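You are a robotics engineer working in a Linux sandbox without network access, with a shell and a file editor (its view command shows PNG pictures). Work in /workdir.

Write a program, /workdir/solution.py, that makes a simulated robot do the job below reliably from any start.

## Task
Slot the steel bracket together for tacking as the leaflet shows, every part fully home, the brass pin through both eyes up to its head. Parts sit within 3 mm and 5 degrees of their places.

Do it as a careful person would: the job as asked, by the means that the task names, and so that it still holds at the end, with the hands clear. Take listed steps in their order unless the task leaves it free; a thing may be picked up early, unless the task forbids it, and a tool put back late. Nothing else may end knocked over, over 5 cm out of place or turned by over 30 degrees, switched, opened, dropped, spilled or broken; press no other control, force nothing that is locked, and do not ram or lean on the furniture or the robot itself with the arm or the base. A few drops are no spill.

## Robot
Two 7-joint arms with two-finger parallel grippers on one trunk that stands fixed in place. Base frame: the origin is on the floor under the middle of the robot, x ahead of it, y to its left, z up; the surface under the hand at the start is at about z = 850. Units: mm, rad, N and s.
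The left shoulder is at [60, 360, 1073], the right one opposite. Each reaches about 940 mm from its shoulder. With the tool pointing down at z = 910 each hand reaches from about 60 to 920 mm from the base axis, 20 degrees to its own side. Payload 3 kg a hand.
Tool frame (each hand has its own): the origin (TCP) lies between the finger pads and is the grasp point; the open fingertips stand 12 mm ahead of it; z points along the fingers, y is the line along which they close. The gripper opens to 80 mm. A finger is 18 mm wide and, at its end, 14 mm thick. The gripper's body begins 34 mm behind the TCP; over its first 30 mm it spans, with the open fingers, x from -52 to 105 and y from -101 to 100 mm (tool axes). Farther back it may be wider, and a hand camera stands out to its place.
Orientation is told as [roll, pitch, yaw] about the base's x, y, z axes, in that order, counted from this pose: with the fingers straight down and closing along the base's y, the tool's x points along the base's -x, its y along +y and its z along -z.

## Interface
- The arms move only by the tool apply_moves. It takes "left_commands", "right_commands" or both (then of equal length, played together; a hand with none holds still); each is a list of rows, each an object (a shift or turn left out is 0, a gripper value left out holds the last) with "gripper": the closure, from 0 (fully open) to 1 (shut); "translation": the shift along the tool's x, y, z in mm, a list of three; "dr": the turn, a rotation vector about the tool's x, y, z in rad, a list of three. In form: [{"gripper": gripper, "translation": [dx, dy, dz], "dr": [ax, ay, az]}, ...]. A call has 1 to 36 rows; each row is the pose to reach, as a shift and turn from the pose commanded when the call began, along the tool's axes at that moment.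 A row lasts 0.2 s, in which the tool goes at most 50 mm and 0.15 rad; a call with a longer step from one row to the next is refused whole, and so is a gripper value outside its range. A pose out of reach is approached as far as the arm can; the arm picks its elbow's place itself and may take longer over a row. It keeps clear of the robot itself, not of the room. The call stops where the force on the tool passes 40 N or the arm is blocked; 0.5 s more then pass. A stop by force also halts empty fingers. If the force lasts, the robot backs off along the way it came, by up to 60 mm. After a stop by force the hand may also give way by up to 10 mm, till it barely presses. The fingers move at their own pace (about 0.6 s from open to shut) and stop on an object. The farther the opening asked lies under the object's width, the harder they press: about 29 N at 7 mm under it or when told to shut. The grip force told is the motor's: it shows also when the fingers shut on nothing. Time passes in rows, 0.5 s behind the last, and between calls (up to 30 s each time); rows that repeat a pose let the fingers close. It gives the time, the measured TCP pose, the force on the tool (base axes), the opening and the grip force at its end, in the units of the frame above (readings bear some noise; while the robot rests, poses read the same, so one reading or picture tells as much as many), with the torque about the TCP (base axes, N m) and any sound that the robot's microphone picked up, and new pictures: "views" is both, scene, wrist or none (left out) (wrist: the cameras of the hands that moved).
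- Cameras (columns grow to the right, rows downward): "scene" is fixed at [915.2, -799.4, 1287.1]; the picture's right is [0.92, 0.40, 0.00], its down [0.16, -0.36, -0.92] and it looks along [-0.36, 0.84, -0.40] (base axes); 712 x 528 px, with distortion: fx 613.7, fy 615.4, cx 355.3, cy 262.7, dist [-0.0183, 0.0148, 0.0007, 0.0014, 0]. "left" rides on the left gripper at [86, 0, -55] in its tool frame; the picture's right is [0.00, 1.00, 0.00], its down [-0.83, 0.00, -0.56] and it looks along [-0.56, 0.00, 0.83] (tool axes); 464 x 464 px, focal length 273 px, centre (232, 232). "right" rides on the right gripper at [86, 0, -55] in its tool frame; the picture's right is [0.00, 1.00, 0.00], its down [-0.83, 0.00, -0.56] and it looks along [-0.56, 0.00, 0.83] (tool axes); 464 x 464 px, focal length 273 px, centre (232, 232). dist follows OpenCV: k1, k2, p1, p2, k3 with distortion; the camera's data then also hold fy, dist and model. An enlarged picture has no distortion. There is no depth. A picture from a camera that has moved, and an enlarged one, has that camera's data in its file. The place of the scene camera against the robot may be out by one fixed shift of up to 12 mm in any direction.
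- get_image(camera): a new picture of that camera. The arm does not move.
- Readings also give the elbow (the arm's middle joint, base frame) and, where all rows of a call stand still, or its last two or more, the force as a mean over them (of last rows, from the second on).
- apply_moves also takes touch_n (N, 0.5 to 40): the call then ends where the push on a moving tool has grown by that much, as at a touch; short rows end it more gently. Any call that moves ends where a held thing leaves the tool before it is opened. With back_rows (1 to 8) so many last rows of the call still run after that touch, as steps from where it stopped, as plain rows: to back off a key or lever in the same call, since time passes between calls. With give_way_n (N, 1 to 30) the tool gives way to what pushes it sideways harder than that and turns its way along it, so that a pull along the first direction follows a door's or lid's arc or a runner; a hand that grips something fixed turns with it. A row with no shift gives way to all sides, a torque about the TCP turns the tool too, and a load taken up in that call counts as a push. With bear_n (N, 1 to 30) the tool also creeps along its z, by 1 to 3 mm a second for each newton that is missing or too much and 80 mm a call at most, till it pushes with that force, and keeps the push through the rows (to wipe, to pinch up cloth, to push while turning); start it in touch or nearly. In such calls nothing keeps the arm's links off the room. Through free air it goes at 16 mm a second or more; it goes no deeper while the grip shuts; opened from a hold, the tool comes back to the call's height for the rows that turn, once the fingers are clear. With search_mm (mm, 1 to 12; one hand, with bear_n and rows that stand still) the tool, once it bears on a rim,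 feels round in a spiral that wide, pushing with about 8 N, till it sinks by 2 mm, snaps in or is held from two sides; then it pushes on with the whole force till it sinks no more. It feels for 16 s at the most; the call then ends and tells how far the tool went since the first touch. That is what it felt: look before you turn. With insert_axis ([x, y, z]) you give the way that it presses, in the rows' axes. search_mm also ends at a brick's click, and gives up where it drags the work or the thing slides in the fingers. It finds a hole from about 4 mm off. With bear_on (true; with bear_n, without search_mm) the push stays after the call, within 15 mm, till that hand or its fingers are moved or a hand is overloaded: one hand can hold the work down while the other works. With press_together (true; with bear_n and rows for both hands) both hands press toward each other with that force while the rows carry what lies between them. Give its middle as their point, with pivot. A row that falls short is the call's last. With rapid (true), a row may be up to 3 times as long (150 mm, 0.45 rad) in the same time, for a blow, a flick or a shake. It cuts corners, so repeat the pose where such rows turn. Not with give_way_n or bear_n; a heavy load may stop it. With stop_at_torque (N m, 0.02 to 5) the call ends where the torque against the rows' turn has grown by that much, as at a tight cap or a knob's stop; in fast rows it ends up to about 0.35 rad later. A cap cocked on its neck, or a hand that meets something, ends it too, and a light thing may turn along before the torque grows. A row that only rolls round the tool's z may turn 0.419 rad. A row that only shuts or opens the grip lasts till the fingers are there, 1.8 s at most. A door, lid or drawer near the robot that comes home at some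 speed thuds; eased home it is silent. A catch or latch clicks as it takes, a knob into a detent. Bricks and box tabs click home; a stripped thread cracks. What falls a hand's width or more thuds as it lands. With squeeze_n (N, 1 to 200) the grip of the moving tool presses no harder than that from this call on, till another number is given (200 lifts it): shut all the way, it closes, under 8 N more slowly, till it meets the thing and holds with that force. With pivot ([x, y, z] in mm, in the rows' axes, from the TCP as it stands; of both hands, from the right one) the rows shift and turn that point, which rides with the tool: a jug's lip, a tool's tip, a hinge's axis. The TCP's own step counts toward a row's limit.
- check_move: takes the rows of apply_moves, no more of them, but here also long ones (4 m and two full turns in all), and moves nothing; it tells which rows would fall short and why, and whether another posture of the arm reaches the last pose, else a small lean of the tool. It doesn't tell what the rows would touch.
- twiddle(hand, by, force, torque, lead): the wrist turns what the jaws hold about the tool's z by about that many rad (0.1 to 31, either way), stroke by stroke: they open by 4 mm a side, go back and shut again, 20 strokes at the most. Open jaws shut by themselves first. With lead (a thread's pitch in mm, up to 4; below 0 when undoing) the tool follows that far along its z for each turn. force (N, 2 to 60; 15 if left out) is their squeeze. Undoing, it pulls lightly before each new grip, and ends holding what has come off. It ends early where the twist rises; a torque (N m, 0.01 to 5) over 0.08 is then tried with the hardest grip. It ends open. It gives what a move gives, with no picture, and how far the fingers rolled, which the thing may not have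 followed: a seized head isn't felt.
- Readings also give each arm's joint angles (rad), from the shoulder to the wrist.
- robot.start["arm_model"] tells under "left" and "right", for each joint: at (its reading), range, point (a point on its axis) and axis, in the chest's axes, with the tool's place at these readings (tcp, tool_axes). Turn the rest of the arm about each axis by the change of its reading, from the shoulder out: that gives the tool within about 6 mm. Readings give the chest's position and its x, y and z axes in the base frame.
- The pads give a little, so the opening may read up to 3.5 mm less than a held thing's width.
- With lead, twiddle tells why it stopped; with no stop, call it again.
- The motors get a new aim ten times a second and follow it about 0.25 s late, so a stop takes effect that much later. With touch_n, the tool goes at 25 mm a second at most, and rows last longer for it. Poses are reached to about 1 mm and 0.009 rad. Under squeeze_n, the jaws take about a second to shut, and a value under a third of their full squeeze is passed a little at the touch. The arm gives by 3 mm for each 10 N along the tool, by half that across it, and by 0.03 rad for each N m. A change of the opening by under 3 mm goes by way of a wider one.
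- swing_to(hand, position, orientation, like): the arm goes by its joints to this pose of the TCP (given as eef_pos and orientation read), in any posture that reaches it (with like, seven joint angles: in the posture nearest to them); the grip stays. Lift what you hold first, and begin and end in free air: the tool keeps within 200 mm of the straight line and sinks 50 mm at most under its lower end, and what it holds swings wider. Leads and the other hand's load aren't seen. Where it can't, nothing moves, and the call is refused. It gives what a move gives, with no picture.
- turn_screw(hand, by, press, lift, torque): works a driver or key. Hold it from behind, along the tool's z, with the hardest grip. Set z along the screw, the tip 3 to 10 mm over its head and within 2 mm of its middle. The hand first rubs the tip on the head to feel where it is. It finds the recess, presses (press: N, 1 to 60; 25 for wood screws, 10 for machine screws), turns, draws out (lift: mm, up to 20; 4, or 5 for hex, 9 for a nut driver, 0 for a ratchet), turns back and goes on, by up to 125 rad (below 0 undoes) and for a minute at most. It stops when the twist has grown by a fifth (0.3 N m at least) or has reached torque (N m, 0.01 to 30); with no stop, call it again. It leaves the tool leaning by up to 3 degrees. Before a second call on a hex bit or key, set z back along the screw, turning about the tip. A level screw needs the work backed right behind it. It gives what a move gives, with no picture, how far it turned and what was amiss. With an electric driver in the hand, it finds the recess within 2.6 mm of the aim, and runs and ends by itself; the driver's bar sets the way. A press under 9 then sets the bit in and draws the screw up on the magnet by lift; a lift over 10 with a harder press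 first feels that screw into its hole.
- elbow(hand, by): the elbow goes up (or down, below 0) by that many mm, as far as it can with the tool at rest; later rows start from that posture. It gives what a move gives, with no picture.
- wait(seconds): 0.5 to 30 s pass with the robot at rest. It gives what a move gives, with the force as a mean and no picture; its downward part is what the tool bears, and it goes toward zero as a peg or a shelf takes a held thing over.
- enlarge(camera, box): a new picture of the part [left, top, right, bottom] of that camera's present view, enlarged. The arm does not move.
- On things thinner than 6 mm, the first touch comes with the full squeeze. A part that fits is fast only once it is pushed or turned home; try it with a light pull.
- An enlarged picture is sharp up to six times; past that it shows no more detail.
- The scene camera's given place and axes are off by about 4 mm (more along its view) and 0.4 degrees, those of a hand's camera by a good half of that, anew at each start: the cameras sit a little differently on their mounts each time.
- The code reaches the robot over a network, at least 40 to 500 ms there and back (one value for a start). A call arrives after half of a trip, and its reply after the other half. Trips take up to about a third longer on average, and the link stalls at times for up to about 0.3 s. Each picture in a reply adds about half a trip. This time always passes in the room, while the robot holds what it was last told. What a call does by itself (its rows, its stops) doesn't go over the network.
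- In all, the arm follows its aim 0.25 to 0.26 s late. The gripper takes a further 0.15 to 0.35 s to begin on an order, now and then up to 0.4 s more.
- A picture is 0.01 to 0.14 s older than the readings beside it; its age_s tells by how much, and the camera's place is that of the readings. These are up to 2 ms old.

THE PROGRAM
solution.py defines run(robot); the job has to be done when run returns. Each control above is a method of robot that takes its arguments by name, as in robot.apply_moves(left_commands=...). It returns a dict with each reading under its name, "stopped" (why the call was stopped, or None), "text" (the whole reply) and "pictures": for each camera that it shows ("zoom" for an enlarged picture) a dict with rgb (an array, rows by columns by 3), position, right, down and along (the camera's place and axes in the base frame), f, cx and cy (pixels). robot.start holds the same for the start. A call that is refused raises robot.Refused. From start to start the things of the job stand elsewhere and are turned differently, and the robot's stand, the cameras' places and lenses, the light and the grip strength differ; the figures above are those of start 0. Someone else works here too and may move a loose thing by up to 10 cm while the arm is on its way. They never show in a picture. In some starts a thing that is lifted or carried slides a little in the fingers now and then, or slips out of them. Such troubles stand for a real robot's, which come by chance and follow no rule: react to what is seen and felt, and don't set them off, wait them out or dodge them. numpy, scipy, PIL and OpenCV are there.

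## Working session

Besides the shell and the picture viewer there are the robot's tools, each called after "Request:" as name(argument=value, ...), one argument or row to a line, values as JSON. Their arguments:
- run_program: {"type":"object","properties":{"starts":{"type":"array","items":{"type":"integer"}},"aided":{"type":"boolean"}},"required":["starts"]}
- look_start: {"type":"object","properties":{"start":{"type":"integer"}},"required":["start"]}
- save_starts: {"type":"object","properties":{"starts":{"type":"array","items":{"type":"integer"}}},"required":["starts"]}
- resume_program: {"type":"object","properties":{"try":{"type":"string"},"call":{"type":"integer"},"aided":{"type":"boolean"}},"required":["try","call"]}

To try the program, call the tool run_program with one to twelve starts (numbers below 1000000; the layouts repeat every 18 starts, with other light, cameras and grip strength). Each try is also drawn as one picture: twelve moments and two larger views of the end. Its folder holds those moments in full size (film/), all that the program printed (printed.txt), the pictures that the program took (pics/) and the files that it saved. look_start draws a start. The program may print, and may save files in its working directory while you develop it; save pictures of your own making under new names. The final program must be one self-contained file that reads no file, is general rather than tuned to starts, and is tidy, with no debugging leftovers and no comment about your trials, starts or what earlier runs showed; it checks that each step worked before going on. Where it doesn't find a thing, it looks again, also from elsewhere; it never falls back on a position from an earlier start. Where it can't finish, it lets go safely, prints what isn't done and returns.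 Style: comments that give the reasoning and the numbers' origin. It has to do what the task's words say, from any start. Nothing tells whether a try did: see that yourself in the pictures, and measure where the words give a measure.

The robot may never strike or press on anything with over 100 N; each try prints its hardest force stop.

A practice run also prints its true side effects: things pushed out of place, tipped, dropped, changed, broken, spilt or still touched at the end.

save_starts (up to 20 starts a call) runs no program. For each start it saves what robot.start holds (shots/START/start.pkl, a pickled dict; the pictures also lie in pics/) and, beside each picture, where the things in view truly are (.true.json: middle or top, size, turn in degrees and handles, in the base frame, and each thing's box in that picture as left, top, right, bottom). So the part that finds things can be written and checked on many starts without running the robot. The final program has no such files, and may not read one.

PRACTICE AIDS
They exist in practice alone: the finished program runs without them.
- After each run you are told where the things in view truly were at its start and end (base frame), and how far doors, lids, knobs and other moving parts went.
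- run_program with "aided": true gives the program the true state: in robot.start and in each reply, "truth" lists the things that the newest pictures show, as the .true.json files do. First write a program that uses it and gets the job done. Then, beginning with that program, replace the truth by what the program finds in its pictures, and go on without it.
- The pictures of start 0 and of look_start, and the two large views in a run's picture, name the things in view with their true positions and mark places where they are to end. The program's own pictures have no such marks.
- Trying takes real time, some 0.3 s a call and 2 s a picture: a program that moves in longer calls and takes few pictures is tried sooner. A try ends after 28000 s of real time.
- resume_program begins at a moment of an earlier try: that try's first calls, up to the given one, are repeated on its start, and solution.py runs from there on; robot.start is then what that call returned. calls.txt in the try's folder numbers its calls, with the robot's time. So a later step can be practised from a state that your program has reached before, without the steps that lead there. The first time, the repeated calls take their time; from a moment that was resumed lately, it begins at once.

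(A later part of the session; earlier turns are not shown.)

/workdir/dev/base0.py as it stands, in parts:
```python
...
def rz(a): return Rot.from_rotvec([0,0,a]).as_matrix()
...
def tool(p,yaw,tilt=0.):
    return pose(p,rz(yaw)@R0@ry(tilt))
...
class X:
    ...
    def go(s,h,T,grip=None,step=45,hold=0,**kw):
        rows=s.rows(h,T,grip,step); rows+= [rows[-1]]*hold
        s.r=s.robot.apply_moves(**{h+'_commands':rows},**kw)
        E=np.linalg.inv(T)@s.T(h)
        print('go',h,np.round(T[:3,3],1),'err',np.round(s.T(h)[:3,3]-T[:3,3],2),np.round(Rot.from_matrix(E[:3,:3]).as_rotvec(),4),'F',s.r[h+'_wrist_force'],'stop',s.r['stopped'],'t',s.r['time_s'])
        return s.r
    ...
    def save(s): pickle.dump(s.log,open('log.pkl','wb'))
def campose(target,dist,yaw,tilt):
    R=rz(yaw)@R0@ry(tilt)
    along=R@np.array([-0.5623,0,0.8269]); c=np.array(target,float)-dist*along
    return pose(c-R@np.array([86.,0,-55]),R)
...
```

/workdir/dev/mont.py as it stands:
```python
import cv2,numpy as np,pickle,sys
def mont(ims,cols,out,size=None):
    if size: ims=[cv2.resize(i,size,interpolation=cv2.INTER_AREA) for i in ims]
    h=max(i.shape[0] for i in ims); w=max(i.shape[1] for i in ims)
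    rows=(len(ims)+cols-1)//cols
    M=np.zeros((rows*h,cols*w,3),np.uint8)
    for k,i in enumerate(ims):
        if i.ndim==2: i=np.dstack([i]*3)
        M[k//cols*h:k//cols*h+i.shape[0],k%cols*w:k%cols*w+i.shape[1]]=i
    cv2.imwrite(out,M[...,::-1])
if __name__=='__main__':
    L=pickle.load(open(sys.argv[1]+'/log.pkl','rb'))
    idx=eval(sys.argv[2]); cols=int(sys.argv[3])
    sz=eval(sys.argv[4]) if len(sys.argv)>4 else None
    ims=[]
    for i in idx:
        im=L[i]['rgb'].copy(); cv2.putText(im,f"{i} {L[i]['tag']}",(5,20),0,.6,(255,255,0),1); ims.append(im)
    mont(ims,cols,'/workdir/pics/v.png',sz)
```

Request:
run_program(
  starts=[4],
)

```text
start 4: the program ran to its end; ended at 66 s after 49 calls; force stops 1, the hardest at 40 N; side effects: none; picture: runs/006_start4/film.png
truly, at the start (base frame, mm): slotted foot plate middle [775.0, -192.0, 854.0], turned 59.0 degrees; long web middle [541.0, 32.0, 894.0], turned -45.0 degrees; toe gusset middle [630.0, -57.0, 888.0], turned -45.0 degrees; eye lug middle [693.0, 7.0, 888.0], turned -45.0 degrees; bolt boss middle [850.0, -4.0, 861.0], turned 153.0 degrees; long web middle [573.0, 64.0, 894.0], turned -45.0 degrees; toe gusset middle [662.0, -25.0, 888.0], turned -45.0 degrees; eye lug middle [725.0, 39.0, 888.0], turned -45.0 degrees; bolt boss middle [684.0, -114.0, 861.0], turned 102.0 degrees; cross rib middle [605.0, 96.0, 887.0], turned -45.0 degrees; cross rib middle [636.0, 127.0, 887.0], turned -45.0 degrees; cross rib middle [668.0, 159.0, 887.0], turned -45.0 degrees; slotted deck middle [718.0, 209.0, 876.0], turned -45.0 degrees; brass lining pin middle [830.0, 156.0, 872.0], turned 45.0 degrees; plate rack board middle [675.0, 103.0, 862.0], turned -45.0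 degrees; clamp screw middle [972.0, -300.0, 948.0], turned to -240.0 degrees (shut -1440.0, open 1440.0)
truly, at the end (base frame, mm): slotted foot plate middle [775.0, -193.0, 854.0], turned 59.0 degrees; long web middle [541.0, 32.0, 894.0], turned -45.0 degrees; toe gusset middle [630.0, -57.0, 888.0], turned -45.0 degrees; eye lug middle [693.0, 7.0, 888.0], turned -45.0 degrees; bolt boss middle [850.0, -4.0, 861.0], turned 153.0 degrees; long web middle [573.0, 64.0, 894.0], turned -45.0 degrees; toe gusset middle [662.0, -25.0, 888.0], turned -45.0 degrees; eye lug middle [725.0, 39.0, 888.0], turned -45.0 degrees; bolt boss middle [684.0, -114.0, 861.0], turned 102.0 degrees; cross rib middle [605.0, 96.0, 887.0], turned -45.0 degrees; cross rib middle [636.0, 127.0, 887.0], turned -45.0 degrees; cross rib middle [668.0, 159.0, 887.0], turned -45.0 degrees; slotted deck middle [718.0, 209.0, 876.0], turned -45.0 degrees; brass lining pin middle [830.0, 156.0, 872.0], turned 45.0 degrees; plate rack board middle [675.0, 103.0, 862.0], turned -45.0 degrees; clamp pad middle [969.0, -304.0, 904.0], slid to -1.2 (shut -7.0, open 7.0)
truly, parts that move: clamp screw turns from -1440 (shut) to 1440 (open) degrees: -240 at the start, -240 to -240 on the way, -240 at the end; clamp pad slides from -7 (shut) to 7 (open) mm: -1.2 at the start, -1.2 to -1.2 on the way, -1.2 at the end
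[ 740.3 -171.1  964. ] err [-1.2  -1.65  0.06] [-0.0062 -0.001  -0.0012] F [0.2, 0.7, 0.1] stop None t 31.0
go right [ 796.1 -156.9 1144. ] err [-19.91  -5.94 -65.64] [ 0.3181 -0.0005 -0.4683] F [0.6, 0.6, -1.1] stop None t 34.0
go right [ 760. -207.  938.] err [ 11.9  41.5 130.9] [ 0.6009  0.3305 -1.9363] F [-0.5, 0.8, -0.4] stop None t 35.6
go right [ 760. -207.  878.] err [ 0.6 -0.7  0.5] [0.002  0.002  0.0049] F [0.1, 0.7, 0.3] stop None t 39.4
time_s: 42.1
left_eef_pos: [449.7, 477.5, 1200.5]
left_orientation: [0.0, 0.0, 0.0]
left_wrist_force: [-0.2, 0.7, 0.1]
left_wrist_torque: [-0.01, -0.02, 0.04]
left_finger_gap: 80.4
left_grip_force: 0.0
left_joint angles: [-0.072, -0.49, -0.176, 2.222, -0.084, 1.405, -0.213]
left_elbow: [-16.5, 370.5, 1389.9]
right_eef_pos: [759.5, -207.6, 870.3]
right_orientation: [0.0, 0.002, -0.546]
right_wrist_force: [-1.6, -0.6, 0.5]
right_wrist_torque: [0.01, 0.0, -0.01]
right_finger_gap: 79.7
right_grip_force: 0.1
right_joint angles: [0.545, 0.798, -0.424, 1.477, 0.374, 0.948, 0.562]
right_elbow: [317.5, -243.9, 1240.5]
right joints allow a turn about the tool's z of: [1.745, -4.712]
chest position: [-0.2, 0.2, 1072.9]
chest axes: [[1.0, 0.0, 0.0], [0.0, 1.0, 0.0], [0.0, 0.0, 1.0]]
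stopped in row 7 (right hand): the force on the tool changed by as much as was asked; the commanded pose now lies on the row's line, as far along as the tool got
[760.6, -206.6, 870.4] [-9.7, -0.4, 28.4] None
[756.6, -213.9, 870.1] [0.0, 0.0, -0.588] [-0.3, 0.4, 3.6] [-0.11, 0.1, 0.0] stopped in row 4 (right hand): the force on the tool passed its limit at 40 N (the readings are from after the stop); the commanded pose is now the measured one
go right [ 756.6 -213.9 1070.1] err [0.1 0.4 2. ] [ 0.  0. -0.] F [0.5, -0.6, -0.7] stop None t 47.6
go right [ 632.6   60.6 1195.2] err [ 39.23 -88.47 -42.98] [-0.0667 -0.0833  0.448 ] F [-0.2, 0.6, 0.0] stop None t 50.2
go right [605.8 -65.2 984.6] err [-0.08 -0.38 -0.03] [-0.0055 -0.002  -0.0015] F [0.6, -0.4, -0.3] stop None t 53.8
go right [ 662.3   -8.7 1000.6] err [-0.12 -1.12  0.76] [ 0.0034  0.002  -0.0064] F [-0.1, -1.1, 0.0] stop None t 56.4
go right [ 689.9  174.5 1045.2] err [ -7.3  -52.07 -14.2 ] [ 0.0017 -0.098   0.0055] F [-0.6, -0.1, -0.4] stop None t 59.4
go right [ 760.8   89.8 1040.5] err [-70.36  27.13  -9.62] [-0.0027  0.089   0.0055] F [0.0, 0.6, -0.3] stop None t 61.4
go right [ 668.4 -129.6  926.4] err [2.84 0.14 1.78] [-0.0019  0.001  -0.0053] F [-1.0, -0.4, -0.4] stop None t 65.4
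```

```bash
cd /workdir; head -16 runs/006_start4/printed.txt | cut -c1-700; python3 dev/mont.py runs/006_start4 "[1,3,5,11]" 2
```

```text
go left [ 450.  480. 1200.] err [-0.8 -2.5  0.8] [0. 0. 0.] F [1.3, 1.0, 0.2] stop None t 2.8
{'stopped': None, 'text': 'right hand would fall short: row 2 (row 2: the arm is stretched; short by 97.0 mm and 0.0 rad; no clear posture reaches the last pose from here)', 'right hand would fall short': 'row 2 (row 2: the arm is stretched; short by 97.0 mm and 0.0 rad; no clear posture reaches the last pose from here)', 'pictures': {}}
{'stopped': None, 'text': 'every row is in reach', 'every row is in reach': '', 'pictures': {}}
{'stopped': None, 'text': 'every row is in reach', 'every row is in reach': '', 'pictures': {}}
[ 962.2 -758.1 1312.6] [-0.2856  0.857  -0.4289]
go right [ 640.  -250.  1112.6] err [-0.6  0.5  0.7] [0.     0.     0.0011] F [0.2, 0.3, -0.3] stop None t 5.9
go right [ 640.  -250.  1112.6] err [-0.3 -1.  -0.4] [-0.002   0.002  -0.0021] F [0.4, 0.0, -0.5] stop None t 10.4
go right [ 640.  -250.  1112.6] err [0.1 0.2 0.2] [-0.002   0.002  -0.0021] F [-0.7, -0.4, 0.4] stop None t 13.0
go right [ 744.3 -208.8 1045.2] err [ 2.47  0.56 -0.31] [-0.0048 -0.006  -0.001 ] F [0.5, 0.4, 0.0] stop None t 17.3
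go right [ 763.  -212.  1017.5] err [-1.18 -0.09  0.36] [-0.0063  0.003   0.0017] F [0.9, 0.4, 0.2] stop None t 19.5
go right [ 708.7 -152.2 1084.7] err [-0.33 -0.82 -0.33] [-0.0021 -0.004   0.0009] F [-0.9, 0.0, -0.4] stop None t 23.7
go right [ 797.  -157.8 1024. ] err [-55.27   4.39  37.06] [-0.3303 -0.2533  0.9052] F [0.4, 0.8, -0.5] stop None t 25.9
go right [ 740.3 -171.1  964. ] err [-1.2  -1.65  0.06] [-0.0062 -0.001  -0.0012] F [0.2, 0.7, 0.1] stop None t 31.0
go right [ 796.1 -156.9 1144. ] err [-19.91  -5.94 -65.64] [ 0.3181 -0.0005 -0.4683] F [0.6, 0.6, -1.1] stop None t 34.0
go right [ 760. -207.  938.] err [ 11.9  41.5 130.9] [ 0.6009  0.3305 -1.9363] F [-0.5, 0.8, -0.4] stop None t 35.6
go right [ 760. -207.  878.] err [ 0.6 -0.7  0.5] [0.002  0.002  0.0049] F [0.1, 0.7, 0.3] stop None t 39.4
```

View /workdir/pics/v.png

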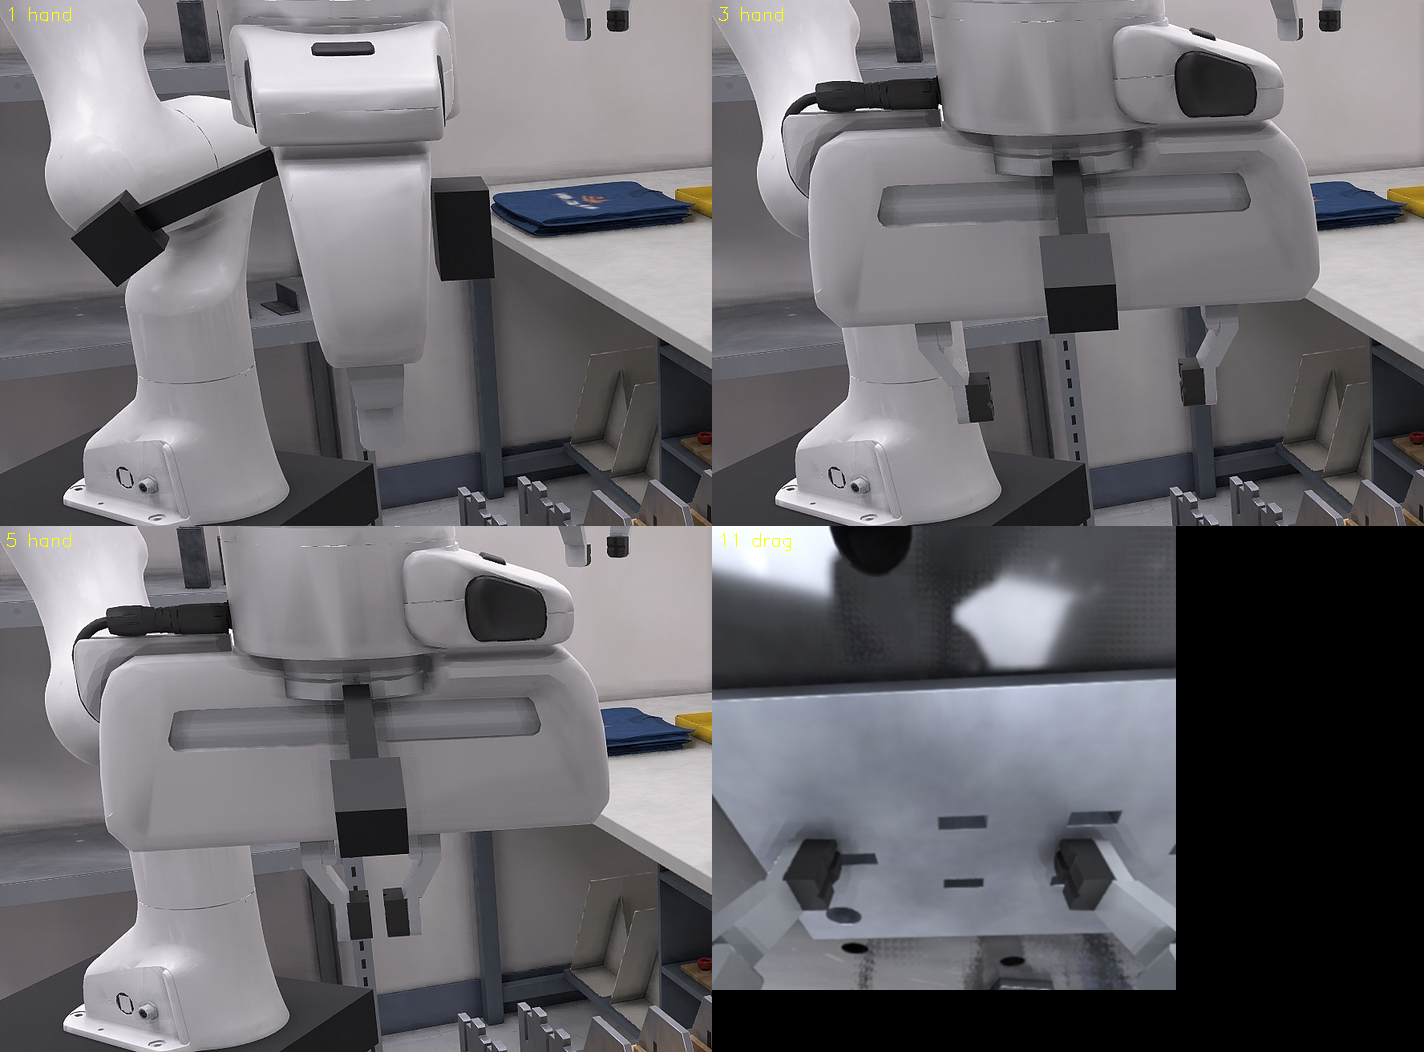

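```bash
cd /workdir/dev; cat > e5.py <<'E'
def run(robot):
    x=X(robot); h='right'
    x.go('left',tool([450,480,1200],0))
    def plate():
        r=robot.get_image(camera='scene')
        t=[t for t in r['truth']['things'] if 'foot' in t['name']][0] if isinstance(r['truth'],dict) else [t for t in r['truth'] if 'foot' in t['name']][0]
        print('   plate',t['centre'],t['yaw']); return np.array(t['centre'][:2]+[858.]),np.radians(t['yaw']%180)
    c,a=plate()
    def rep(n): print(n,x.r['right_eef_pos'],x.r['right_wrist_force'],x.r['right_wrist_torque'],x.r['stopped'])
    G=tool(c+rz(a)@[-115,0,-8+12+2.5],a); U=G.copy(); U[2,3]+=60
    x.go(h,U); x.go(h,G,step=20)
    for i in range(6):
        x.r=robot.apply_moves(right_commands=[{'translation':[-1*k,0,0]} for k in range(1,5)]); rep('push')
    x.r=robot.apply_moves(right_commands=[{'translation':[10,0,0]},{'translation':[10,0,-40]}])
    c,a=plate()
    for N in (12,17,22):
        G=tool(c+[0,0,18],a); U=G.copy(); U[2,3]+=30
        x.go(h,U); x.go(h,G,step=20)
        x.r=robot.apply_moves(right_commands=[{'translation':[0,0,2*k]} for k in range(1,8)],touch_n=6)
        x.r=robot.apply_moves(right_commands=[{}]*5,bear_n=N); rep('bear')
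        for i in range(4):
            x.r=robot.apply_moves(right_commands=[{'translation':[1*k,0,0]} for k in range(1,7)],bear_n=N); rep('drag')
        x.r=robot.apply_moves(right_commands=[{'translation':[0,0,-30]}])
        c,a=plate()
    r=x.go(h,campose(c,280,0.5,0.2),grip=0,hold=2)
    r=x.go(h,campose(c+[30,0,0],200,2.6,0.6),hold=2); print([l for l in r['text'].split('\n') if not l.startswith('left')])
    x.save()
E
cat base0.py e5.py > ../solution.py; cd ..; python3 dev/mont.py runs/006_start4 "[13,15,17,19,21,23]" 3
```

```text
(no output)
```

Request:
run_program(
  starts=[1],
  aided=true,
)

```text
start 1: the program ran to its end; ended at 64 s after 44 calls; force stops 1, the hardest at 40 N; side effects: none; picture: runs/007_start1/film.png
truly, at the start (base frame, mm): slotted foot plate middle [752.0, -189.0, 854.0], turned -141.0 degrees; long web middle [470.0, -39.0, 894.0], turned -45.0 degrees; toe gusset middle [559.0, -128.0, 888.0], turned -45.0 degrees; eye lug middle [622.0, -64.0, 888.0], turned -45.0 degrees; bolt boss middle [696.0, -93.0, 861.0], turned 76.0 degrees; long web middle [502.0, -7.0, 894.0], turned -45.0 degrees; toe gusset middle [591.0, -96.0, 888.0], turned -45.0 degrees; eye lug middle [654.0, -32.0, 888.0], turned -45.0 degrees; bolt boss middle [793.0, -64.0, 861.0], turned 19.0 degrees; cross rib middle [534.0, 25.0, 887.0], turned -45.0 degrees; cross rib middle [566.0, 57.0, 887.0], turned -45.0 degrees; cross rib middle [597.0, 89.0, 887.0], turned -45.0 degrees; slotted deck middle [647.0, 138.0, 876.0], turned -45.0 degrees; brass lining pin middle [759.0, 85.0, 872.0], turned 45.0 degrees; plate rack board middle [605.0, 32.0, 862.0], turned -45.0 degrees
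truly, at the end (base frame, mm): slotted foot plate middle [757.0, -185.0, 854.0], turned -140.0 degrees; long web middle [470.0, -39.0, 894.0], turned -45.0 degrees; toe gusset middle [559.0, -128.0, 888.0], turned -45.0 degrees; eye lug middle [622.0, -64.0, 888.0], turned -45.0 degrees; bolt boss middle [696.0, -93.0, 861.0], turned 76.0 degrees; long web middle [502.0, -7.0, 894.0], turned -45.0 degrees; toe gusset middle [591.0, -96.0, 888.0], turned -45.0 degrees; eye lug middle [654.0, -32.0, 888.0], turned -45.0 degrees; bolt boss middle [796.0, -55.0, 861.0], turned 27.0 degrees; cross rib middle [534.0, 25.0, 887.0], turned -45.0 degrees; cross rib middle [566.0, 57.0, 887.0], turned -45.0 degrees; cross rib middle [597.0, 89.0, 887.0], turned -45.0 degrees; slotted deck middle [647.0, 138.0, 876.0], turned -45.0 degrees; brass lining pin middle [759.0, 85.0, 872.0], turned 45.0 degrees; clamp screw middle [902.0, -371.0, 948.0], turned to -240.0 degrees (shut -1440.0, open 1440.0); clamp arm middle [935.0, -337.0, 914.0], slid to 0.6 (shut -20.0, open 60.0)
truly, parts that move: teaching monitor turns from -8 (shut) to 3 (open) degrees: 0 at the start, 0 to 0 on the way, 0 at the end; clamp pad slides from -7 (shut) to 7 (open) mm: -1.2 at the start, -1.2 to -1.2 on the way, -1.2 at the end; clamp screw turns from -1440 (shut) to 1440 (open) degrees: -240 at the start, -240 to -240 on the way, -240 at the end; clamp arm slides from -20 (shut) to 60 (open) mm: 0.6 at the start, 0.6 to 0.6 on the way, 0.6 at the end
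, 4.5, 12.4] [0.09, 0.06, -0.08] None
drag [758.1, -183.9, 870.3] [6.4, 5.2, 12.8] [0.09, 0.06, -0.02] None
drag [753.1, -188.3, 870.5] [3.7, 4.2, 11.9] [0.05, 0.09, -0.03] None
drag [748.3, -191.9, 870.4] [3.1, 4.6, 13.0] [0.03, 0.08, -0.07] None
   plate [762.0, -181.0, 854.0] -141.0
go right [ 762. -181.  906.] err [-1.4  0.4  0.1] [-0.001   0.     -0.0003] F [0.3, 0.1, 0.5] stop None t 30.9
go right [ 762. -181.  876.] err [ 1.3 -0.3 -0.9] [ 0.      0.     -0.0003] F [0.1, 0.2, 0.3] stop None t 32.0
bear [763.2, -181.3, 870.1] [-4.9, -0.1, 16.7] [0.13, 0.38, 0.02] None
drag [762.6, -181.7, 870.2] [7.3, 3.7, 16.3] [0.3, 0.33, -0.19] None
drag [758.5, -185.2, 870.4] [7.1, 6.5, 18.2] [0.26, 0.27, -0.19] None
drag [753.6, -189.1, 870.3] [6.7, 6.6, 18.4] [0.35, 0.3, -0.26] None
drag [748.9, -193.0, 870.4] [6.8, 5.1, 16.8] [0.32, 0.27, -0.22] None
   plate [759.0, -183.0, 854.0] -140.0
go right [ 759. -183.  906.] err [-0.4  0.2 -0.9] [-0.      0.002   0.0031] F [-0.1, -0.4, -1.0] stop None t 44.9
go right [ 759. -183.  876.] err [1.3 0.4 0.7] [0.002  0.     0.0021] F [-0.3, -0.1, 0.3] stop None t 45.9
bear [759.8, -182.4, 870.3] [-9.8, -3.1, 21.9] [-0.06, 0.32, 0.01] None
drag [759.7, -182.5, 870.4] [6.2, 5.2, 22.2] [0.11, 0.24, -0.05] None
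drag [758.6, -183.1, 870.4] [0.2, -0.1, 1.7] [0.03, 0.07, 0.01] stopped in row 4 (right hand): the force on the tool passed its limit at 40 N (the readings are from after the stop); the commanded pose is now the measured one
drag [759.0, -183.0, 870.5] [6.5, 5.7, 21.2] [0.18, 0.19, -0.06] None
drag [754.9, -186.0, 870.7] [9.7, 7.5, 20.8] [0.15, 0.2, -0.1] None
   plate [757.0, -185.0, 854.0] -140.0
go right [ 726.3 -201.8 1045.2] err [-1.33  2.16  0.39] [-0.0018 -0.003  -0.001 ] F [0.3, 0.6, 0.1] stop None t 59.4
go right [ 752.3 -164.1  964. ] err [ 1.79 -2.87  0.66] [-0.0013 -0.001  -0.0025] F [0.3, -0.2, 0.2] stop None t 63.6
['time_s: 63.6', 'right_eef_pos: [754.1, -167.0, 964.7]', 'right_orientation: [0.003, 0.599, 2.603]', 'right_wrist_force: [0.3, -0.2, 0.2]', 'right_mean force: [0.29, 0.07, 0.13]', 'right_wrist_torque: [0.01, 0.0, -0.01]', 'right_finger_gap: 80.0', 'right_grip_force: 0.1', 'right_joint angles: [0.18, 0.508, 0.168, 1.749, -0.909, 0.681, -1.623]', 'right_elbow: [280.7, -307.0, 1309.8]', "right joints allow a turn about the tool's z of: [4.712, -2.094]", 'chest position: [-0.2, -0.2, 1072.9]', 'chest axes: [[1.0, 0.0, 0.0], [0.0, 1.0, 0.0], [0.0, 0.0, 1.0]]', 'stops so far: 1, the hardest at 40 N']
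```

View /workdir/pics/v.png

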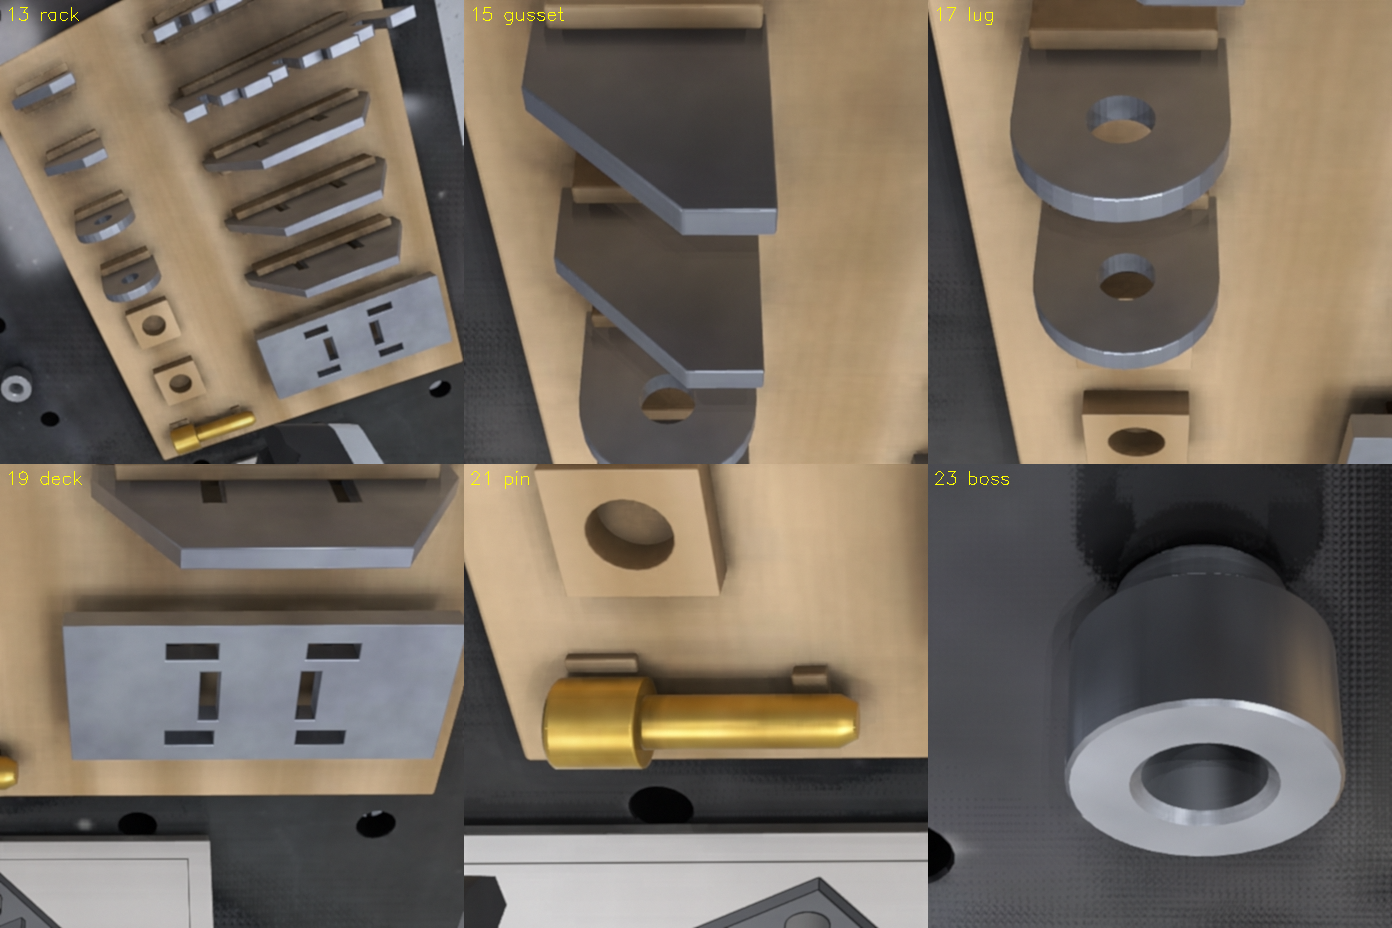

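```bash
cd /workdir; head -16 runs/007_start1/printed.txt | cut -c1-200; cat runs/006_start4/calls.txt | sed -n 14,26p
```

```text
go left [ 450.  480. 1200.] err [ 0.7 -0.2  0.7] [ 0.003 -0.002  0.002] F [0.5, -1.2, -0.6] stop None t 2.4
   plate [752.0, -189.0, 854.0] -141.0
go right [ 662.6 -261.4  924.5] err [0.67 3.57 0.9 ] [-0.001   0.002  -0.0013] F [0.5, 0.0, -0.6] stop None t 4.8
go right [ 662.6 -261.4  864.5] err [-0.83 -3.43 -1.2 ] [-0.002   0.     -0.0003] F [-0.9, -0.7, 0.2] stop None t 6.2
push [664.7, -263.1, 863.5] [0.2, 0.0, 0.7] [0.0, 0.01, 0.0] None
push [668.3, -259.8, 863.5] [0.7, -0.1, 0.4] [0.02, -0.02, -0.02] None
push [670.0, -258.9, 863.7] [-2.7, -2.0, 0.8] [-0.07, -0.05, -0.09] None
push [673.5, -256.3, 863.5] [-2.9, -2.9, 1.8] [-0.06, -0.01, -0.06] None
push [677.0, -253.5, 864.0] [-4.2, -3.5, 1.6] [-0.02, 0.06, -0.03] None
push [680.5, -250.6, 864.1] [-2.7, -4.0, 1.6] [-0.02, -0.01, 0.0] None
   plate [763.0, -180.0, 854.0] -141.0
go right [ 763. -180.  906.] err [-0.4  2.   1.8] [-0.002   0.002  -0.0003] F [-0.8, -0.2, 0.0] stop None t 17.4
go right [ 763. -180.  876.] err [ 0.6  0.4 -1.4] [-0.002   0.     -0.0003] F [0.1, -0.1, 0.2] stop None t 18.4
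bear [763.7, -180.1, 870.4] [-5.6, -1.9, 11.4] [-0.04, 0.12, -0.01] None
drag [762.2, -181.2, 870.5] [4.5, 4.5, 12.4] [0.09, 0.06, -0.08] None
drag [758.1, -183.9, 870.3] [6.4, 5.2, 12.8] [0.09, 0.06, -0.02] None
14 17.3 s apply_moves
15 19.5 s apply_moves
16 19.7 s enlarge
17 23.7 s apply_moves
18 23.9 s enlarge
19 25.9 s apply_moves
20 31.0 s apply_moves
21 31.3 s enlarge
22 34.0 s apply_moves
23 34.2 s enlarge
24 35.6 s apply_moves
25 39.4 s apply_moves
26 39.7 s get_image
```

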